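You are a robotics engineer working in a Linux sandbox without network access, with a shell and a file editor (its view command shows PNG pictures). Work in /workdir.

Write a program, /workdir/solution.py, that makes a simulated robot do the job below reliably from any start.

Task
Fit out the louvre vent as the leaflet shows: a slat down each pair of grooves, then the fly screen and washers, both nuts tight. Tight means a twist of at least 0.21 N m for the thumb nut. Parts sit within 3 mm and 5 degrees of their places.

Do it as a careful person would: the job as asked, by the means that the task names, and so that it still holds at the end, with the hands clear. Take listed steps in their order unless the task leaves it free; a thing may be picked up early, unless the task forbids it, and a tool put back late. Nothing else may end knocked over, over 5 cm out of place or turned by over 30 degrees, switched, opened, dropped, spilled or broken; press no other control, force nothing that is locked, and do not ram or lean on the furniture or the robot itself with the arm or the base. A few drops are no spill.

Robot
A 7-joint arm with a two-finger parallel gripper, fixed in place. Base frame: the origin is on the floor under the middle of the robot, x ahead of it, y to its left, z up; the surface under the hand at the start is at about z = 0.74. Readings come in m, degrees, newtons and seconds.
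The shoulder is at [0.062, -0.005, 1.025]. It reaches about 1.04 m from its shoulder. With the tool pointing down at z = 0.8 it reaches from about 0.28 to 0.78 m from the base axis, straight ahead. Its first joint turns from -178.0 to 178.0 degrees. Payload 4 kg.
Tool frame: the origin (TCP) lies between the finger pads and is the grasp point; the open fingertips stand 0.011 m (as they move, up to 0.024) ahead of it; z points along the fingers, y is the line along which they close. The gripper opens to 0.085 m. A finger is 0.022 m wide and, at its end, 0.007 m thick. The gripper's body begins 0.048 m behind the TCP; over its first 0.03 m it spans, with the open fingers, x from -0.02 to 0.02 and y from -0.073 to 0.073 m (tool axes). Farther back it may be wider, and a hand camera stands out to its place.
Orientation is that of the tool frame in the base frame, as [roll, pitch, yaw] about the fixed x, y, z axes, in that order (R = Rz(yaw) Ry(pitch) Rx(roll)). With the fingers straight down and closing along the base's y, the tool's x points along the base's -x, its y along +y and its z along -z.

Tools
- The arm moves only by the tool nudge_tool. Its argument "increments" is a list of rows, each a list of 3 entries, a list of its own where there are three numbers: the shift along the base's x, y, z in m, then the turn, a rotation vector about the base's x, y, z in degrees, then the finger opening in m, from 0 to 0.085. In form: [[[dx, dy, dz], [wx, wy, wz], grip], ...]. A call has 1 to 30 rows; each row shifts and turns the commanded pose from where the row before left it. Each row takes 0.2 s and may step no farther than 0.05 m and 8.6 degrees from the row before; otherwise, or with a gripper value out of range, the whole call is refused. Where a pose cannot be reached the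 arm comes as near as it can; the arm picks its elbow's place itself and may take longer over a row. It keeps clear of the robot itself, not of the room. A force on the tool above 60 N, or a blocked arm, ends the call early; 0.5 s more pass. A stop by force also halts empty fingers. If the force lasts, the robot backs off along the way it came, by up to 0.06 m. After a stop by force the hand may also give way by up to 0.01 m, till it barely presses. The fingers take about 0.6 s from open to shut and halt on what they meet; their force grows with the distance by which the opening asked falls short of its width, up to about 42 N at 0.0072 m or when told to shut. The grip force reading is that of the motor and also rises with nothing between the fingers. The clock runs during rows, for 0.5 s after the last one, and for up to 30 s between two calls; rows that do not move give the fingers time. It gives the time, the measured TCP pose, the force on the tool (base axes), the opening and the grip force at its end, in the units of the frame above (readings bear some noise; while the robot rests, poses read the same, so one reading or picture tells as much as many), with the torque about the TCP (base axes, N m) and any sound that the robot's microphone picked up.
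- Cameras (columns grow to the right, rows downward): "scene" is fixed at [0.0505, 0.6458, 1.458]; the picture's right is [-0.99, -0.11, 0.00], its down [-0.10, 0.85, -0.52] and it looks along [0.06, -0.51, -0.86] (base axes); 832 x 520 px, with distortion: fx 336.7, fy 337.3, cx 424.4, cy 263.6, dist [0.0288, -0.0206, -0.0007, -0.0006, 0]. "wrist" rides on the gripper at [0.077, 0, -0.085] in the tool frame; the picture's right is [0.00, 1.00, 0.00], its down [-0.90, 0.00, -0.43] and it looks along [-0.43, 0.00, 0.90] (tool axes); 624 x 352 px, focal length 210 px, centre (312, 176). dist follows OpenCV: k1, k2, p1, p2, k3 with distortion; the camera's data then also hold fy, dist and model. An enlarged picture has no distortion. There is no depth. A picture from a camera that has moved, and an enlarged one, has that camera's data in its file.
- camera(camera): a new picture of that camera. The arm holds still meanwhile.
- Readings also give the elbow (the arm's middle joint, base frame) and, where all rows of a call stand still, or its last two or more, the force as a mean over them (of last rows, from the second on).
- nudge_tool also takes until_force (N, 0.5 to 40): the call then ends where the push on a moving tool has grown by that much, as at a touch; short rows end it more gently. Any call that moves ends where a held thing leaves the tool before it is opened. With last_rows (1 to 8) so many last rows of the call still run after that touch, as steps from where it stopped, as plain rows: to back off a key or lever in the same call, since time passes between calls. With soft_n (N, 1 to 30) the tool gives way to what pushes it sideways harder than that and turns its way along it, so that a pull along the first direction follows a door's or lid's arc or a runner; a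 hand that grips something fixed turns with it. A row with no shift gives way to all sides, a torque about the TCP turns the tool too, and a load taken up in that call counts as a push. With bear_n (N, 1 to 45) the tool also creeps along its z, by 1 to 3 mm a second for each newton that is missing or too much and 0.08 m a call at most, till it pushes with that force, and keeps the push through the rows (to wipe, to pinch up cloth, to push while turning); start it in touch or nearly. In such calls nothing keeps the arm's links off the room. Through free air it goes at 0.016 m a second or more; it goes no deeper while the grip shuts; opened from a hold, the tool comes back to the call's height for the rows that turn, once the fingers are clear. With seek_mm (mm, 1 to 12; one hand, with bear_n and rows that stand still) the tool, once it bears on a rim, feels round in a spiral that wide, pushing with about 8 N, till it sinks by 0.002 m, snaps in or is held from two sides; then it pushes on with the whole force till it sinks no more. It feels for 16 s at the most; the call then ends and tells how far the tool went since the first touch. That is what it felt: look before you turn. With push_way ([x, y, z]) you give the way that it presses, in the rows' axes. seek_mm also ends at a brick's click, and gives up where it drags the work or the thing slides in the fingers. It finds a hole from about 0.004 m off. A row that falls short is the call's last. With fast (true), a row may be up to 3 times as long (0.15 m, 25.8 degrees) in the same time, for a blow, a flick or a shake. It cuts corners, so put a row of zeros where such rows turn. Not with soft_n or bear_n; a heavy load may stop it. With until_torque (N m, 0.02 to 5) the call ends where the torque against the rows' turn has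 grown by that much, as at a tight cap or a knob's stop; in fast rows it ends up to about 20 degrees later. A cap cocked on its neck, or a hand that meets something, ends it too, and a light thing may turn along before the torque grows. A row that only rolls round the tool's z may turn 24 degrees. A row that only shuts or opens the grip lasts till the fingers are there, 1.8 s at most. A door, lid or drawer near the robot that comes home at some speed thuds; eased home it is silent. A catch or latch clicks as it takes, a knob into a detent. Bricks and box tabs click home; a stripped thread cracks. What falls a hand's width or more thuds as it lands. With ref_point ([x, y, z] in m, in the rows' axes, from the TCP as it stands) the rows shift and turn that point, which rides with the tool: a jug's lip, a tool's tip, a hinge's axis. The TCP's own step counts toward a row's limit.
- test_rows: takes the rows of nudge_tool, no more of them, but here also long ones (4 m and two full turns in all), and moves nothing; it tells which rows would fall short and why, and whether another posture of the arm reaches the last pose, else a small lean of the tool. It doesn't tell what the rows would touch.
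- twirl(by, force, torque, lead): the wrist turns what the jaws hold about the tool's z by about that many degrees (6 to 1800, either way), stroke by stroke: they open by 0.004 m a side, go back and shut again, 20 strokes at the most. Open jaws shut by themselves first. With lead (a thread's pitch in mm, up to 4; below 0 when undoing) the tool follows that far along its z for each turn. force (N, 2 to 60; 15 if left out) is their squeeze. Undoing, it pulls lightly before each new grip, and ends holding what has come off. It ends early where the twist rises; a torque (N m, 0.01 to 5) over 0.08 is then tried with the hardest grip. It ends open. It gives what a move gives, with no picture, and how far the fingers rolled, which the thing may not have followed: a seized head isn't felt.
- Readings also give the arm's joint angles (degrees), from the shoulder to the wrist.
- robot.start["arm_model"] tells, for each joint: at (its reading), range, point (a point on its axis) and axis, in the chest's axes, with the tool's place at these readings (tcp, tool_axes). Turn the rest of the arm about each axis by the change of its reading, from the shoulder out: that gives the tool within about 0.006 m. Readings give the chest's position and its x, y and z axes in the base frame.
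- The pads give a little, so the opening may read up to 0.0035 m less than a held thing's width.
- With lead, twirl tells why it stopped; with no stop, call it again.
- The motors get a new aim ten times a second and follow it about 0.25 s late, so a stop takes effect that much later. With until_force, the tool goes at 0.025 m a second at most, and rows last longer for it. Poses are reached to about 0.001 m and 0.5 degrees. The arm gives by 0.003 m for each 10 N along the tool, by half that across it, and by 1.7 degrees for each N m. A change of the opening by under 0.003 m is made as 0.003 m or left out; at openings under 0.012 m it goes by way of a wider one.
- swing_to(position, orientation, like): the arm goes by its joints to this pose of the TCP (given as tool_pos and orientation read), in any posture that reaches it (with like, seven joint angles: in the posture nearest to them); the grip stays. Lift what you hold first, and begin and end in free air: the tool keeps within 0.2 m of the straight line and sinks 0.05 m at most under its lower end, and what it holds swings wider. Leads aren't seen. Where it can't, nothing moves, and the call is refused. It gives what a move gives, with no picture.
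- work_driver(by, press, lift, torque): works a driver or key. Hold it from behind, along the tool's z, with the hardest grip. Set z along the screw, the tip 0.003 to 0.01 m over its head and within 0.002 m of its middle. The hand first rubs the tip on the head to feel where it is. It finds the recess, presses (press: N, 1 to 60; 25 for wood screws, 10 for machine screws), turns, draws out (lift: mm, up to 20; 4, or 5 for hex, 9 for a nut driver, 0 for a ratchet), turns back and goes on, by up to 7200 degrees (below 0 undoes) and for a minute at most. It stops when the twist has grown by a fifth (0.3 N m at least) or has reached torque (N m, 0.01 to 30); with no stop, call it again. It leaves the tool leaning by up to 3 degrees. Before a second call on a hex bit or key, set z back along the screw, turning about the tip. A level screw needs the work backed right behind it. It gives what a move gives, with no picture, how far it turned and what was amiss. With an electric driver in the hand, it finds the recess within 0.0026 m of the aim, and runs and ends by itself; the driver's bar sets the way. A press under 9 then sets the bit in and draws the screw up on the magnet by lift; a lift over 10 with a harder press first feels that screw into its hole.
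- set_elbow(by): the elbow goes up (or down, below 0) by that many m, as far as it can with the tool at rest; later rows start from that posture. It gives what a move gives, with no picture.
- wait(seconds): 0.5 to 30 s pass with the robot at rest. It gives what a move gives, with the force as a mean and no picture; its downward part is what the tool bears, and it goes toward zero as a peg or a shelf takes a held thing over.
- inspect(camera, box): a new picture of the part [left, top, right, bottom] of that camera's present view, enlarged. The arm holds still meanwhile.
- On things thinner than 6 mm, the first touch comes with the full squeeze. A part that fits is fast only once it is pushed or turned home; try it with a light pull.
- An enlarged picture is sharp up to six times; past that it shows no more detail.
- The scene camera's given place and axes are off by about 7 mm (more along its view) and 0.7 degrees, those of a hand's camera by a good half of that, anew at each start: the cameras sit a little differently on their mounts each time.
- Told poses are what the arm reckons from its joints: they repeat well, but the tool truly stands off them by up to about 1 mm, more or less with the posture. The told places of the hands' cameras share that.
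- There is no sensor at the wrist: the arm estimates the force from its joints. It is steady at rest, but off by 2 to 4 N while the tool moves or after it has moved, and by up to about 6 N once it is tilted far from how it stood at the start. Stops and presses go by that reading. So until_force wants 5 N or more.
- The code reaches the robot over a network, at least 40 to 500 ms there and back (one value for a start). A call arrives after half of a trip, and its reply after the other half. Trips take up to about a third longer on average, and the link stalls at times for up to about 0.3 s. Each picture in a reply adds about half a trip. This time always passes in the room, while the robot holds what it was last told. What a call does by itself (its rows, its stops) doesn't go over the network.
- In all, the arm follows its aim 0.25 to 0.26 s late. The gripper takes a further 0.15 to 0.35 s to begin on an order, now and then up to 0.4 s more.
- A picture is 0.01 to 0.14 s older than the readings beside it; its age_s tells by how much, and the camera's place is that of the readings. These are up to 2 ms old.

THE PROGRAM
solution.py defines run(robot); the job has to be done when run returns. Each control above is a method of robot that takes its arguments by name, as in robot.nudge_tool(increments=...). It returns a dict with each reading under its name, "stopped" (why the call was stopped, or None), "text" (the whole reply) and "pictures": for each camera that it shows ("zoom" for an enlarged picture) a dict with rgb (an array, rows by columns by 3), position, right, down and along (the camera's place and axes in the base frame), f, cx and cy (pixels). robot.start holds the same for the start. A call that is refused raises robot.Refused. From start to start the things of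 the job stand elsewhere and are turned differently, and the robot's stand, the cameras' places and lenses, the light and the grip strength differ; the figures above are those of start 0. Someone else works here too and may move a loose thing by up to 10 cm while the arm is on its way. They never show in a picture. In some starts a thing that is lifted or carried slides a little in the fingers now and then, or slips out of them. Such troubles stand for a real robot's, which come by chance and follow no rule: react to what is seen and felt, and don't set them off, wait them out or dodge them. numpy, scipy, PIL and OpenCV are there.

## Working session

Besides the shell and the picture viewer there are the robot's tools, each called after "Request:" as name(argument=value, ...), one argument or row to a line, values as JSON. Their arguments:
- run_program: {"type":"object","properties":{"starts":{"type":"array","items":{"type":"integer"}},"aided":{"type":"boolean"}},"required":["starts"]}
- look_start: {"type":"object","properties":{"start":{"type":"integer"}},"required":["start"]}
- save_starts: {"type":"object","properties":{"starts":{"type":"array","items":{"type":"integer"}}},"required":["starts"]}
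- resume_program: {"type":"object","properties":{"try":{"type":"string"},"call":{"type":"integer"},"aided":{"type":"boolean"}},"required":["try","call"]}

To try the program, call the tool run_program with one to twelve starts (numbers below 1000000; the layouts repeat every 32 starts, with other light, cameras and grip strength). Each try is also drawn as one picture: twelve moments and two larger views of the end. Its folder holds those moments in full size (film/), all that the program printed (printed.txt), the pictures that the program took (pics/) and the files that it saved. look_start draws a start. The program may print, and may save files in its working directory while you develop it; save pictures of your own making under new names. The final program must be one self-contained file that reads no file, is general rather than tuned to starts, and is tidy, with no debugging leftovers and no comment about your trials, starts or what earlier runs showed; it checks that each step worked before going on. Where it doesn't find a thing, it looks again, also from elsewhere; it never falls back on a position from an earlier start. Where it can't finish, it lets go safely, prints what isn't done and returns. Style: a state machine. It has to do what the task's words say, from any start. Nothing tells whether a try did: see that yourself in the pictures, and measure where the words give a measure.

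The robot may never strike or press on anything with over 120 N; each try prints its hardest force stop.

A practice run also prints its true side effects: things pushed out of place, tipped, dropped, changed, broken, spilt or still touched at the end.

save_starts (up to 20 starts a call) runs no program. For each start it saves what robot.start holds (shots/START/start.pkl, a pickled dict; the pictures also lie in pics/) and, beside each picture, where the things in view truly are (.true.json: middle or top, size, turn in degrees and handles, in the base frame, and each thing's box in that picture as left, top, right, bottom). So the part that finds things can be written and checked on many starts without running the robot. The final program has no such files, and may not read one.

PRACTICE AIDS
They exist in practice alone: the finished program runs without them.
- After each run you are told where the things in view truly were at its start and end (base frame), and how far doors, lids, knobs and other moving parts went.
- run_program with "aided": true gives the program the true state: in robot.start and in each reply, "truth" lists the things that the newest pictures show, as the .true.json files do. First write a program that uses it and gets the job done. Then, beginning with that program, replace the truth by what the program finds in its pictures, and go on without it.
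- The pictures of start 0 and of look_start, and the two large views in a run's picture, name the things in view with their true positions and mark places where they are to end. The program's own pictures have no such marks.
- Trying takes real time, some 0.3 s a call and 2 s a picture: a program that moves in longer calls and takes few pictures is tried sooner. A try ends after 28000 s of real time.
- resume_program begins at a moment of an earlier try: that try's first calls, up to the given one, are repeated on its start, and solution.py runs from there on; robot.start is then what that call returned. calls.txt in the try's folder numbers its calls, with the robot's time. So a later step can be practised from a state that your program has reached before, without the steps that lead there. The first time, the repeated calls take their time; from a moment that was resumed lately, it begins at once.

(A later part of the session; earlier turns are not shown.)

```bash
cd /workdir; cat src/60_job.py | sed -n 520,805p
```

```text
    # -- the screen

    def find_screen(self):
        """Looks for the screen on the table, or aslant where it has fallen."""
        arm = self.arm
        for v in (-0.2, -0.4, 0.0):
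            view = self.hide_leaflet(arm.look_at(self.vent.out([0, v, 0]), 0.45))
            found = [pose for height in (-VENT_HEIGHT, -VENT_HEIGHT / 2, 0) for _, pose in search(
                [view], SCREEN, self.vent.out([0, 0, height + SCREEN_THICK]), 0.65, range(-90, 90, 2), count=2)]
            rough = [Fit([view], SCREEN, pose, (20, 20, 20, 10, 10, 6), 20).pose for pose in found]
            fit = rough and best_fit([view], SCREEN, rough, (10, 10, 10, 4, 4, 4), 6)
            if fit and fit.support > 0.55 and fit.count > 200:
                note("screen", fit.pose.p, fit.pose.R[:, 2], fit.support, fit.count)  #dev
                self.screen = fit.pose
                self.bench.put("screen", fit.pose, SCREEN_BODY)
                return self.choose_step
        raise Setback("the screen is not to be seen")

    def take_screen(self):
        arm = self.arm
        ways = []
        for flip, lean in itertools.product((0, 180), (0, 10, 20)):
            screen = self.screen * Pose.flat(0, 0, 0, flip)
            axes = hand_axes(0, lean)
            grip = Pose([0, 0, 0.002 + 0.011 * abs(axes[2, 0]) - fingertip(0) * axes[2, 2]], axes)
            slack = arm.kin.posture((screen * grip).shifted(0.11 * UP), screen * grip)[1]
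            ways.append((min(slack, 25) - 0.5 * lean - 0.02 * abs(wrap(screen.yaw - self.vent.yaw)), screen, grip))
        _, screen, grip = max(ways, key=lambda way: way[0])
        arm.travel((screen * grip).shifted(0.09 * UP), screen * grip)
        arm.jaws(0.04)
        fit = Fit([arm.look()], SCREEN + SCREEN_HOLES, screen, (10, 10, 4, 2, 2, 4), 6)
        if fit.support < 0.55:
            raise Setback("the screen is not where it was")
        take = fit.pose * grip
        arm.move(take.shifted(0.03 * UP))
        if not (arm.move(take, until_force=8) and arm.settle(take, 0.0005)):
            raise Setback("the fingers met something over the screen")
        fit = Fit([arm.look()], SCREEN + SCREEN_HOLES, fit.pose, (3, 3, 2, 1, 1, 2), 3)
        if fit.support < 0.55:
            raise Setback("the screen is not where it was")
        arm.jaws(0.0)
        if not 0.010 < arm.gap < 0.017:
            raise Setback("the fingers did not close on the handle")
        arm.hold(fit.pose, SCREEN_BOX)
        self.bench.remove("screen")
        self.screen = None
        return self.picked_up(self.fit_screen, 0.11 * UP)

    def screen_in_hand(self):
        arm, outline = self.arm, SCREEN + SCREEN_HOLES
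        wide = arm.look()
        fit = best_fit([wide], outline, slid(arm.held), (2, 0.7, 3, 0.5, 3, 0.5), 4)
        views = [wide] + [arm.zoom(fit.pose.out([0, v, 0])) for v in STUD_V]
        fit = Fit(views, outline, fit.pose, (2, 1, 2, 1, 2, 1), 1.5)
        if fit.support < 0.7:
            raise Setback("the screen is not in the hand")
        note("screen moved", (arm.held.inverse() * fit.pose).p * 1e3, rotvec((arm.held.inverse() * fit.pose).R))  #dev
        arm.hold(fit.pose)

    def fit_screen(self):
        arm = self.arm

        def hand(height, off=(0, 0)):
            return arm.carrying(self.vent * Pose([*off, height + SCREEN_THICK]))

        arm.travel(hand(STUD_HEIGHT + 0.04), hand(0))
        for off in SEARCH_PATTERN * 0.002:
            self.screen_in_hand()
            self.measure_vent()
            arm.move(hand(STUD_HEIGHT + 0.005, off), until_force=10)
            arm.settle(hand(STUD_HEIGHT + 0.005, off))
            arm.move(hand(STUD_HEIGHT - 0.01, off), stride=0.004, until_force=7)
            note("enter", off, (self.vent.inverse() * arm.held).p * 1e3, arm.force)  #dev
            if self.vent.into(arm.held.p)[2] - SCREEN_THICK < STUD_HEIGHT - 0.007:
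                break
            arm.move(hand(STUD_HEIGHT + 0.03, off))
        else:
            raise Setback("the screen does not go over the studs")
        arm.move(hand(-0.001, off), until_force=8)
        note("down", (self.vent.inverse() * arm.held).p * 1e3, arm.force)  #dev
        arm.release(0.03)
        arm.step(0.08 * UP)
        return self.check_screen

    def check_screen(self):
        """The screen can only lie flat on the vent if the studs have gone through its holes."""
        place = self.vent.shifted(SCREEN_THICK * UP)
        fit = Fit([self.arm.look()], SCREEN, place, (0.5, 1, 4, 2, 2, 0.5), 4)
        edges = corners(SCREEN_BOX)
        if fit.support < 0.6 or abs(fit.pose.out(edges) - place.out(edges))[:, 2].max() > 0.003:
            raise Setback("the screen does not lie flat on the vent")
        self.screen_on = True
        return self.step_done

    # -- washers and nuts

    def spot_rings(self, view, spot, reach, sink):
        """Notes the washers and nuts that lie at the height of a spot, to `sink` mm, and within reach of it."""
        known = [on_stud(self.vent, stud, 0) for stud in (0, 1) if self.washers_on[stud]]
        for kind in (NUT, WASHER):
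            for score, pose in search([view], kind.disc, spot + kind.height * UP, reach, cell=0.002, count=4):
                others = known + [ring for _, ring in self.rings.values()]
                if score > 0.5 and all(np.linalg.norm((pose.p - other.p)[:2]) > 0.02 for other in others):
                    ring = kind.resting(self.arm.zoom(pose.p), pose.p, spot[2], sink)
                    if ring:
                        name = f"ring {len(self.rings)}"
                        self.rings[name] = (kind, ring)
                        self.bench.put(name, ring, kind.body)

    def find_rings(self):
        """Looks over the table and then, for one that may have fallen there, over the screen."""
        arm = self.arm
        missing = self.washers_on.count(False) + self.nuts_on.count(False)
        self.rings = {}
        self.bench.remove("ring")
        for u, v in [(0.17, -0.08), (0.15, -0.33), (-0.02, -0.3), (0.17, 0.15), (0.3, -0.35), (0, 0.3), (-0.1, -0.5)]:
            if len(self.rings) < missing:
                spot = self.vent.out([u, v, -VENT_HEIGHT])
                self.spot_rings(self.hide_known(arm.look_at(spot, 0.36)), spot, 0.25, 0)
        if len(self.rings) < missing:
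            arm.look_at(self.vent.p, 0.28, self.vent.yaw)
            for spot in self.vent.out([[u, 0, SCREEN_THICK / 2] for u in (-0.08, 0, 0.08)]):
                view = arm.zoom(spot, 2.7)
                high, low = (cv2.morphologyEx(view.rgb, way, np.ones((9, 9))) for way in (cv2.MORPH_CLOSE, cv2.MORPH_OPEN))
                view.rgb = high + 5 * (high - low)     # the mesh turns bright, and what is smooth stays as it is
                self.spot_rings(view, spot, 0.15, 3)
        if not any(kind is self.kind for kind, _ in self.rings.values()):
            raise Setback(f"no {self.kind.name} is to be seen")
        return self.choose_step

    def next_ring(self):
        rings = [(name, ring) for name, (kind, ring) in self.rings.items() if kind is self.kind]
        return min(rings, key=lambda named: named[1].R[2, 2] < 0.9)

    def right_ring(self):
        """Turns a ring that stands on its rim or lies upside down, and lets it settle."""
        arm, kind = self.arm, self.kind
        name, ring = self.next_ring()
        take, self.put = plan_righting(arm, self.vent, kind, name, ring)
        arm.jaws(kind.opening)
        arm.travel(take.shifted(0.06 * UP), take)
        if not (arm.move(take, stride=0.006, until_force=10) and arm.settle(take, 0.0006)):
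            raise Setback(f"the fingers met something over the {kind.name}")
        self.grip_ring(name, ring)
        return self.picked_up(self.set_ring_down, 0.05 * UP)

    def set_ring_down(self):
        arm = self.arm
        arm.travel(self.put.shifted(0.05 * UP), self.put)
        arm.move(self.put, until_force=10)
        arm.release(self.kind.opening)
        return self.after_setback(f"the {self.kind.name} had toppled, and has been turned")

    def grip_ring(self, name, ring):
        arm, kind = self.arm, self.kind
        arm.jaws(kind.squeeze)
        note("gripped", arm.gap)  #dev
        if abs(arm.gap - 2 * kind.radius) > 0.0035:
            raise Setback(f"the fingers did not close on the {kind.name}")
        arm.hold(ring, kind.box)
        self.bench.remove(name)
        del self.rings[name]

    def take_ring(self):
        arm, kind = self.arm, self.kind
        self.stud = (self.nuts_on if kind is NUT else self.washers_on).index(False)
        name, ring = self.next_ring()
        if ring.R[2, 2] < 0.9:
            return self.right_ring
        ring, grip, self.heading = plan_ring(arm, self.vent, kind, name, ring, self.stud)
        note("plan", kind.name, ring.yaw, grip.p, self.heading)  #dev
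        arm.travel((ring * grip).shifted(0.09 * UP), ring * grip)
        arm.jaws(kind.opening)
        for rise, reach in ((0.02, 6), (0, 3), (None, 3)):
            view, on_table = arm.zoom(ring.p, 5), ring.p[2] < self.vent.p[2]
            fit = Fit([self.hide_known(view) if on_table else view], kind.outline, ring,
                      (4, 4, 0.5 if on_table else 2, 0, 0, kind.pitch // 10), reach)
            if fit.in_sight > 25:              # else the vent hides it from here
                if fit.support < 0.6:
                    raise Setback(f"the {kind.name} is not where it was")
                ring = fit.pose
            if rise is not None and not arm.move((ring * grip).shifted(rise * UP), until_force=8):
                raise Setback(f"the fingers met something over the {kind.name}")
            if rise == 0:
                arm.settle(ring * grip, 0.0005)
        self.grip_ring(name, ring)
        return self.picked_up(self.fit_ring, 0.09 * UP)

    def ring_in_hand(self):
        arm, kind = self.arm, self.kind
        fit = best_fit([arm.zoom(arm.held.p, 5)], kind.outline, slid(arm.held), (1, 1, 2, 0, 4, kind.pitch // 10), 2)
        if fit.support < 0.6:
            raise Setback(f"the {kind.name} does not show in the hand")
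        note("ring moved", (arm.held.inverse() * fit.pose).p * 1e3, rotvec((arm.held.inverse() * fit.pose).R), fit.support)  #dev
        arm.hold(fit.pose)

    def measure_stud(self, stud):
        self.measure_vent()
        tip = on_stud(self.vent, stud, STUD_HEIGHT)
        fit = Fit([self.arm.zoom(tip.p)], STUD_TIP, tip, (1.5, 1.5, 0, 0, 0, 0), 1.2)
        if fit.support > 0.7 and fit.count > 30:
            self.set_vent(self.vent.shifted(fit.pose.p - tip.p))

    def fit_ring(self):
        arm, kind, stud = self.arm, self.kind, self.stud
        tip = STUD_HEIGHT + kind.height

        def hand(height, off=(0, 0)):
            return arm.carrying(on_stud(self.vent, stud, height, self.heading) * Pose([*off, 0]))

        arm.travel(hand(tip + 0.035), hand(kind.rest))
        for off in SEARCH_PATTERN * 0.0012:
            self.ring_in_hand()
            self.measure_stud(stud)
            arm.move(hand(tip + 0.003, off), until_force=10)
            arm.settle(hand(tip + 0.003, off), point=arm.load[0].p)
            arm.move(hand(tip - 0.007, off), stride=0.003, until_force=6)
            note("enter", off, (on_stud(self.vent, stud, tip, self.heading).inverse() * arm.held).p * 1e3, arm.force)  #dev
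            if self.vent.into(arm.held.p)[2] < tip - 0.005:
                break
            arm.move(hand(tip + 0.035, off))
        else:
            raise Setback(f"the {kind.name} does not go onto its stud")
        arm.move(hand(kind.rest, off), until_force=6)
        note("down", (on_stud(self.vent, stud, kind.rest, self.heading).inverse() * arm.held).p * 1e3, arm.force)  #dev
        self.placed = arm.held
        arm.release(kind.opening)
        arm.step(0.04 * UP)
        return self.check_ring

    def ring_height(self, kind, stud, expected):
        """How high over the vent the top of a ring is that sits on a stud, or None if it does not."""
        place = on_stud(self.vent, stud, expected, self.arm.pose.yaw)
        starts = [pose.shifted(rise * UP) for pose in kind.turns(place) for rise in (0, 0.004, -0.004)]
        fit = best_fit([self.arm.zoom(place.p)], kind.outline, starts, (0.7, 0.7, 4, 0, 2, kind.pitch // 10 * 3), 3)
        note("ring height", kind.name, place.into(fit.pose.p) * 1e3, fit.support)  #dev
        on_axis = fit.support > 0.6 and np.linalg.norm(place.into(fit.pose.p)[:2]) < 0.003
        return self.vent.into(fit.pose.p)[2] if on_axis else None

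    def check_ring(self):
        kind = self.kind
        height = self.ring_height(kind, self.stud, kind.rest)
        if height is None:
            raise Setback(f"the {kind.name} is not on its stud")
        (self.nuts_on if kind is NUT else self.washers_on)[self.stud] = True
        self.nut_height = height
        return self.step_done

    def tighten_nut(self):
        arm = self.arm
        stud = next(i for i in (0, 1) if self.nuts_on[i] and not self.nuts_tight[i])

        def hand(height):
            return on_stud(self.vent, stud, height, self.vent.yaw - 90 * np.sign(STUD_V[stud])) * ring_grip(NUT, 0)

        arm.travel(hand(NUT.rest + 0.045), hand(NUT_HOME))
        arm.jaws(NUT.opening)
        if not (arm.move(hand(self.nut_height), until_force=8) and arm.settle(hand(self.nut_height))):
            raise Setback("the fingers met something over the nut")
        for _ in range(5):
            arm.read(arm.robot.twirl(by=1800, lead=1.0, torque=NUT_TORQUE))
            note("twirl", hand(NUT_HOME).into(arm.pose.p) * 1e3)  #dev
            if arm.stopped:
                break
        tight = "torque asked" in (arm.stopped or "")
        arm.jaws(NUT.opening)
        arm.step(0.04 * UP)
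        self.nut_height = self.ring_height(NUT, stud, NUT_HOME + 0.001)
        self.nuts_on[stud] = self.nut_height is not None
        if not (self.nuts_on[stud] and tight and self.nut_height < NUT_HOME + 0.002):
            raise Setback("the nut is not yet down and tight")
        self.nuts_tight[stud] = True
        return self.step_done


def run(robot):
    job = Job(robot)
    state = job.survey
    while state:
        note("STATE", state.__name__)  #dev
        try:
            state = state()
        except (Setback, robot.Refused) as trouble:
            state = job.after_setback(trouble)
            state = dev_hook(job, state, trouble)  #dev
```

```bash
cd /workdir; cat src/00_head.py src/40_move.py
```

```text
"""Fit out the louvre vent: six slats, the fly screen, two washers and two thumb nuts.

A state machine does the job. Things are found and measured with the wrist camera, by
fitting their known outlines to the pictures. The vent's own axes are u (toward its TOP
mark), v (to the left of that) and up, from the middle of its top face.
"""

import itertools
from types import SimpleNamespace

import cv2
import numpy as np
from scipy.optimize import differential_evolution
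from scipy.spatial.transform import Rotation

# ---------------------------------------------------------------- the kit (m, degrees)

TABLE_Z = 0.74

VENT_OUTER = (0.150, 0.130)
VENT_INNER = (0.115, 0.095)
VENT_HEIGHT = 0.055
SLATS = 6
GROOVE_U = -0.1025 + 0.034 * np.arange(SLATS)  # where each groove crosses the top face
GROOVE_TILT = 35.0
GROOVE_END = 0.103
STUD_V = (0.114, -0.114)
STUD_HEIGHT = 0.030

SLAT_HALF = 0.102
SLAT_THICK = 0.006
SLAT_WIDE = 0.054
SLAT_RACKED = 0.062                            # its upper edge over the table, in the rack

RACK_HALF = (0.085, 0.135)
RACK_FLOOR = 0.008
RAIL_SPAN = (0.062, 0.080)
RAIL_HEIGHT = 0.026

SCREEN_HALF = 0.125
SCREEN_THICK = 0.008
HANDLE_HALF = (0.030, 0.007)
HANDLE_HEIGHT = 0.022

LEAFLET_HALF = 0.21
LEAFLET_LENGTH = 0.30
LEAFLET_LEAN = 28.0
# ---------------------------------------------------------------- moving and looking

class Setback(Exception):
    """A step did not go as planned."""


class Arm:
    """The robot's controls, and its latest readings."""

    def __init__(self, robot):
        self.robot = robot
        self.kin = Kinematics(robot.start)
        self.bench = Bench(self.kin.shoulder)
        self.seat = CAMERA                     # where the pictures tell the camera to be, in the tool's axes
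        self.mount = np.zeros(6)               # how far it truly sits from there
        self.load = None                       # the held thing: its pose in the tool's axes, and its box
        self.sightings = []                    # the tool's reading and the camera's told pose, for each picture
        self.bias = np.zeros(6)                # from the readings to what the pictures tell
        self.read(robot.start)
        self.grip = min(self.gap, 0.085)
        self.wide = self.view(robot.start["pictures"]["wrist"])

    def read(self, reply):
        self.reading = Pose(reply["tool_pos"], turn("xyz", reply["orientation"]))
        self.pose = Pose(self.reading.p + self.bias[:3], from_rotvec(self.bias[3:]) @ self.reading.R)
        self.joints = np.array(reply["joint angles"])
        self.gap = reply["finger_gap"]
        self.force = np.array(reply["contact_force"])
        self.stopped = reply["stopped"]
        if self.load and (self.gap < self.grip + 0.0005 or "left the tool" in (self.stopped or "")):
            self.load = None
            raise Setback("the part slipped out of the fingers")
        return not self.stopped

    # -- short straight moves; each tells whether it ran to its end

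    def step(self, shift, spin=(0, 0, 0), stride=0.012, **options):
        count = int(max(1, np.ceil(np.linalg.norm(shift) / stride), np.ceil(np.linalg.norm(spin) / 5)))
        row = [(np.array(shift) / count).tolist(), (np.array(spin) / count).tolist(), float(self.grip)]
        return all(self.read(self.robot.nudge_tool(increments=[row] * min(30, count - done), **options))
                   for done in range(0, count, 30))

    def move(self, goal, share=1.0, **options):
        shift, spin = goal.p - self.pose.p, rotvec(goal.R @ self.pose.R.T)
        return self.step(share * shift, share * spin, **options) and self.is_at(goal)

    def is_at(self, goal):
        return np.linalg.norm(goal.p - self.pose.p) < 0.005 and np.linalg.norm(rotvec(goal.R @ self.pose.R.T)) < 3

    def settle(self, goal, within=0.0003, point=(0, 0, 0)):
        """Works off what friction leaves of a move, until a point of the tool is where it should be."""
        for _ in range(6):
            if (np.linalg.norm(goal.out(point) - self.pose.out(point)) < within
                    and np.linalg.norm(rotvec(goal.R @ self.pose.R.T)) < within * 800):
                break
            if not self.move(goal, 0.6):
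                return False
        return True

    def bear_down(self, force):
        """Presses down on what is under the tool, and goes on pressing."""
        rows = [[[0, 0, 0], [0, 0, 0], float(self.grip)]] * 15
        return self.read(self.robot.nudge_tool(increments=rows, bear_n=force, push_way=[0, 0, -1]))

    def jaws(self, opening):
        self.grip = opening
        self.step((0, 0, 0))
        if abs(self.gap - opening) > 0.0015:
            self.read(self.robot.wait(seconds=0.5))

    def release(self, opening):
        self.load = None
        self.jaws(opening)

    @property
    def held(self):
        """Where the held thing is."""
        return self.pose * self.load[0]

    def hold(self, pose, box=None):
        """Notes where the held thing is found to be."""
        self.load = (self.pose.inverse() * pose, self.load[1] if box is None else box)

    def carrying(self, pose):
        """The tool's pose that puts the held thing at a pose."""
        return pose * self.load[0].inverse()

    # -- long moves

    def clearance(self, pose, points):
        """Room round the hand and its load at a pose."""
        room = self.bench.clearance(pose, hand_boxes(self.gap), points)
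        if self.load:
            room = min(room, self.bench.clearance(pose * self.load[0], self.load[1][None], points))
        return room

    def detours(self, goal):
        """Rows of poses toward a goal: straight, then ever higher, and nearer to or farther from the robot."""
        first, last = (Rotation.from_matrix(pose.R * [1, -1, -1]).as_euler("ZXY", degrees=True)
                       for pose in (self.pose, goal))
        change = wrap(last - first)
        for lift, out in [(0, 0), (0.03, 0), (0.03, 0.04), (0.07, 0), (0.07, 0.06), (0.07, -0.06), (0.13, 0),
                          (0.13, 0.09), (0.13, -0.1), (0.2, 0), (0.2, -0.15), (0.3, -0.1)]:
            for swept in (change + [full, 0, 0] for full in (0, -360, 360) if abs(change[0] + full) < 420):
                shares = np.linspace(0, 1, 4 + int(np.abs(swept).max() / 25 + np.linalg.norm(goal.p - self.pose.p) / 0.2))
                if lift:
                    shares = np.r_[0, np.linspace(0.03, 0.97, len(shares)), 1]
                poses = []
                for share in shares[1:-1]:
                    p = self.pose.p + share * (goal.p - self.pose.p) + lift * UP
                    poses.append(Pose(p + out * np.sin(np.pi * share) * along_bearing(self.kin.azimuth(p)),
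                                      turn("ZXY", first + share * swept) * [1, -1, -1]))
                yield [self.pose, *poses, goal]

    def smoothest(self, poses, beyond):
        """The postures through a row of poses that turn the joints least and end well, with their cost."""
        ways, costs = [[self.joints]], np.zeros(1)
        for pose in poses:
            q, slack = self.kin.choices(pose, *(beyond if pose is poses[-1] else ()))
            jump = np.abs(q[:, None] - [way[-1] for way in ways])
            total = np.where(jump.max(2) < 60, costs + 0.02 * jump.sum(2), np.inf)
            ways = [ways[i] + [posture] for i, posture in zip(total.argmin(1), q)]
            costs = np.where(slack > 2, total.min(1) + 0.3 * np.maximum(8 - slack, 0), np.inf)
        costs -= self.kin.merit(np.minimum(slack, 12) if self.load else slack)      # no long way round with a load
        return costs.min(), ways[costs.argmin()]

    def direct_ways(self, goal, *beyond):
        """Rows of poses and their postures that keep the hand more or less as it is, the smoothest first."""
        ways = [(*self.smoothest(poses[1:], beyond), poses) for poses in self.detours(goal)]
        return [(poses, way) for cost, way, poses in sorted(ways, key=lambda way: way[0]) if np.isfinite(cost)]

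    def winding_ways(self, goal, *beyond):
        """Rows in which each joint turns evenly while the arm rears up, for a wrist that has to turn over."""
        last, slack = self.kin.posture(goal, *beyond)
        shares = np.linspace(0, 1, 6 + int(np.abs(last - self.joints).max() / 30))
        for rear in (10, 20, 30, 45) if slack > 2 else ():
            way = self.joints + np.outer(shares, last - self.joints)
            way[1:-1, [1, 3]] -= rear * np.array([1, 0.5])
            yield [*map(self.kin.tool, way[:-1]), goal], way

    def route(self, goal, ways):
        """The stops along the first of some ways on which the hand and its load have room, or None."""
        points = self.bench.points()
        rooms = [self.clearance(pose, points) for pose in (self.pose, goal)]

        def is_clear(a, b):
            return np.abs(b - a).max() < 60 and all(
                self.clearance(self.kin.tool(q), points)
                > min(0.025, *(room - 0.004 + 0.0004 * np.abs(q - end).max() for end, room in zip((way[0], way[-1]), rooms)))
                for q in np.linspace(a, b, 3 + int(np.abs(b - a).max() / 3))[1:])

        for poses, way in ways:
            if all(map(is_clear, way, way[1:])):
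                stops = [0]
                for i in range(1, len(way) - 1):
                    if not is_clear(way[stops[-1]], way[i + 1]):
                        stops.append(i)
                return [(poses[i], way[i]) for i in stops[1:] + [-1]]
        return None

    def travel(self, goal, *beyond):
        """Goes through free air to a pose, in a posture that also suits the poses beyond it."""
        route = self.route(goal, itertools.chain(self.direct_ways(goal, *beyond), self.winding_ways(goal, *beyond)))
        if not route:
            raise Setback("no clear way to the next place")
        self.follow(route)

    def follow(self, route):
        for pose, q in route:
            self.swing(pose, q)
        note("travel", pose.p, "q", np.round(q).astype(int), "legs", len(route), "off", int(abs(self.joints - q).max()))  #dev

    def swing(self, goal, posture):
        angles = Rotation.from_matrix(goal.R).as_euler("xyz", degrees=True)
        try:
            arrived = self.read(self.robot.swing_to(position=goal.p.tolist(), orientation=angles.tolist(),
                                                    like=posture.tolist()))
        except self.robot.Refused:
            note("swing refused", self.joints, posture)  #dev
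            arrived = self.move(goal, stride=0.025)
        if not (arrived and self.is_at(goal)):
            raise Setback("a move was cut short")

    # -- pictures

    def view_from(self, point, distance, heading, tilt=0.0):
        """The tool's pose from which a point shows above the fingers, `tilt` degrees off straight down."""
        axes = hand_axes(heading, CAMERA_LEAN + tilt - 14)
        return Pose(point - distance * hand_axes(heading, tilt)[:, 2] - axes @ CAMERA.p, axes)

    def can_stand(self, pose):
        return self.kin.posture(pose)[1] > 8 and self.clearance(pose, self.bench.points()) > 0.03

    def try_look(self, pose, ways):
        route = self.can_stand(pose) and self.route(pose, ways(pose))
        if not route:
            return None
        self.follow(route)
        return self.look()

    def look_at(self, point, distance, *headings):
        """Goes to where the camera looks down on a point as nearly as it can, and takes a picture."""
        outward = self.kin.azimuth(point)
        for ways, tilt, heading in itertools.product((self.direct_ways, self.winding_ways), (0, 10, -10, 20, -20, 30),
                                                     (*headings, outward)):
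            view = self.try_look(self.view_from(point, distance, heading, tilt), ways)
            if view:
                return view
        raise Setback("no place to look from")

    def look_round(self, point, distance):
        """Pictures of a point from the left, from the right, from this side and from as far over as may be."""
        views, outward = [], self.kin.azimuth(point)
        for choices in ([(-75, 25), (-55, 28), (-35, 32)], [(0, -12), (0, 0), (0, 10), (0, 18)],
                        [(0, 32), (0, 22), (0, -25)], [(75, 25), (55, 28), (35, 32)]):
            poses = [self.view_from(point, distance, outward + turned, tilt) for turned, tilt in choices]
            views += itertools.islice(filter(None, (self.try_look(pose, self.direct_ways) for pose in poses)), 1)
        return views or [self.look_at(point, distance)]

    def view(self, picture, blur=0.7):
        """Takes in a picture. All places are reckoned as the pictures tell them, the tool's too."""
        view = View(picture, self.mount, self.gap, blur, self.seat)
        self.pose = view.tool
        self.sightings.append((self.reading, view.told))
        pairs = [(reading * self.seat, told) for reading, told in self.sightings]
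        self.bias = np.median([np.r_[told.p - read.p, rotvec(told.R @ read.R.T)] for read, told in pairs], 0)
        note("view", view=view)  #dev
        return view

    def find_seat(self):
        """Of the gap between readings and pictures, the part that turns with the hand is the camera's seat."""
        axes = np.vstack([np.c_[reading.R, np.eye(3, 2)] for reading, _ in self.sightings])
        gaps = np.concatenate([told.p - reading.out(CAMERA.p) for reading, told in self.sightings])
        self.seat = CAMERA.shifted(np.linalg.lstsq(axes, gaps, rcond=None)[0][:3])
        note("seat", (self.seat.p - CAMERA.p) * 1e3)  #dev

    def look(self, blur=0.7):
        return self.view(self.robot.camera(camera="wrist")["pictures"]["wrist"], blur)

    def zoom(self, point, times=6.0):
        """An enlarged picture round a point."""
        half = self.wide.size / times / 2
        middle = np.clip(self.wide.project(point, (self.pose * self.seat).adjusted(self.mount)), half, self.wide.size - half)
        box = np.round([*(middle - half), *(middle + half)]).astype(int).tolist()
        return self.view(self.robot.inspect(camera="wrist", box=box)["pictures"]["zoom"])
```

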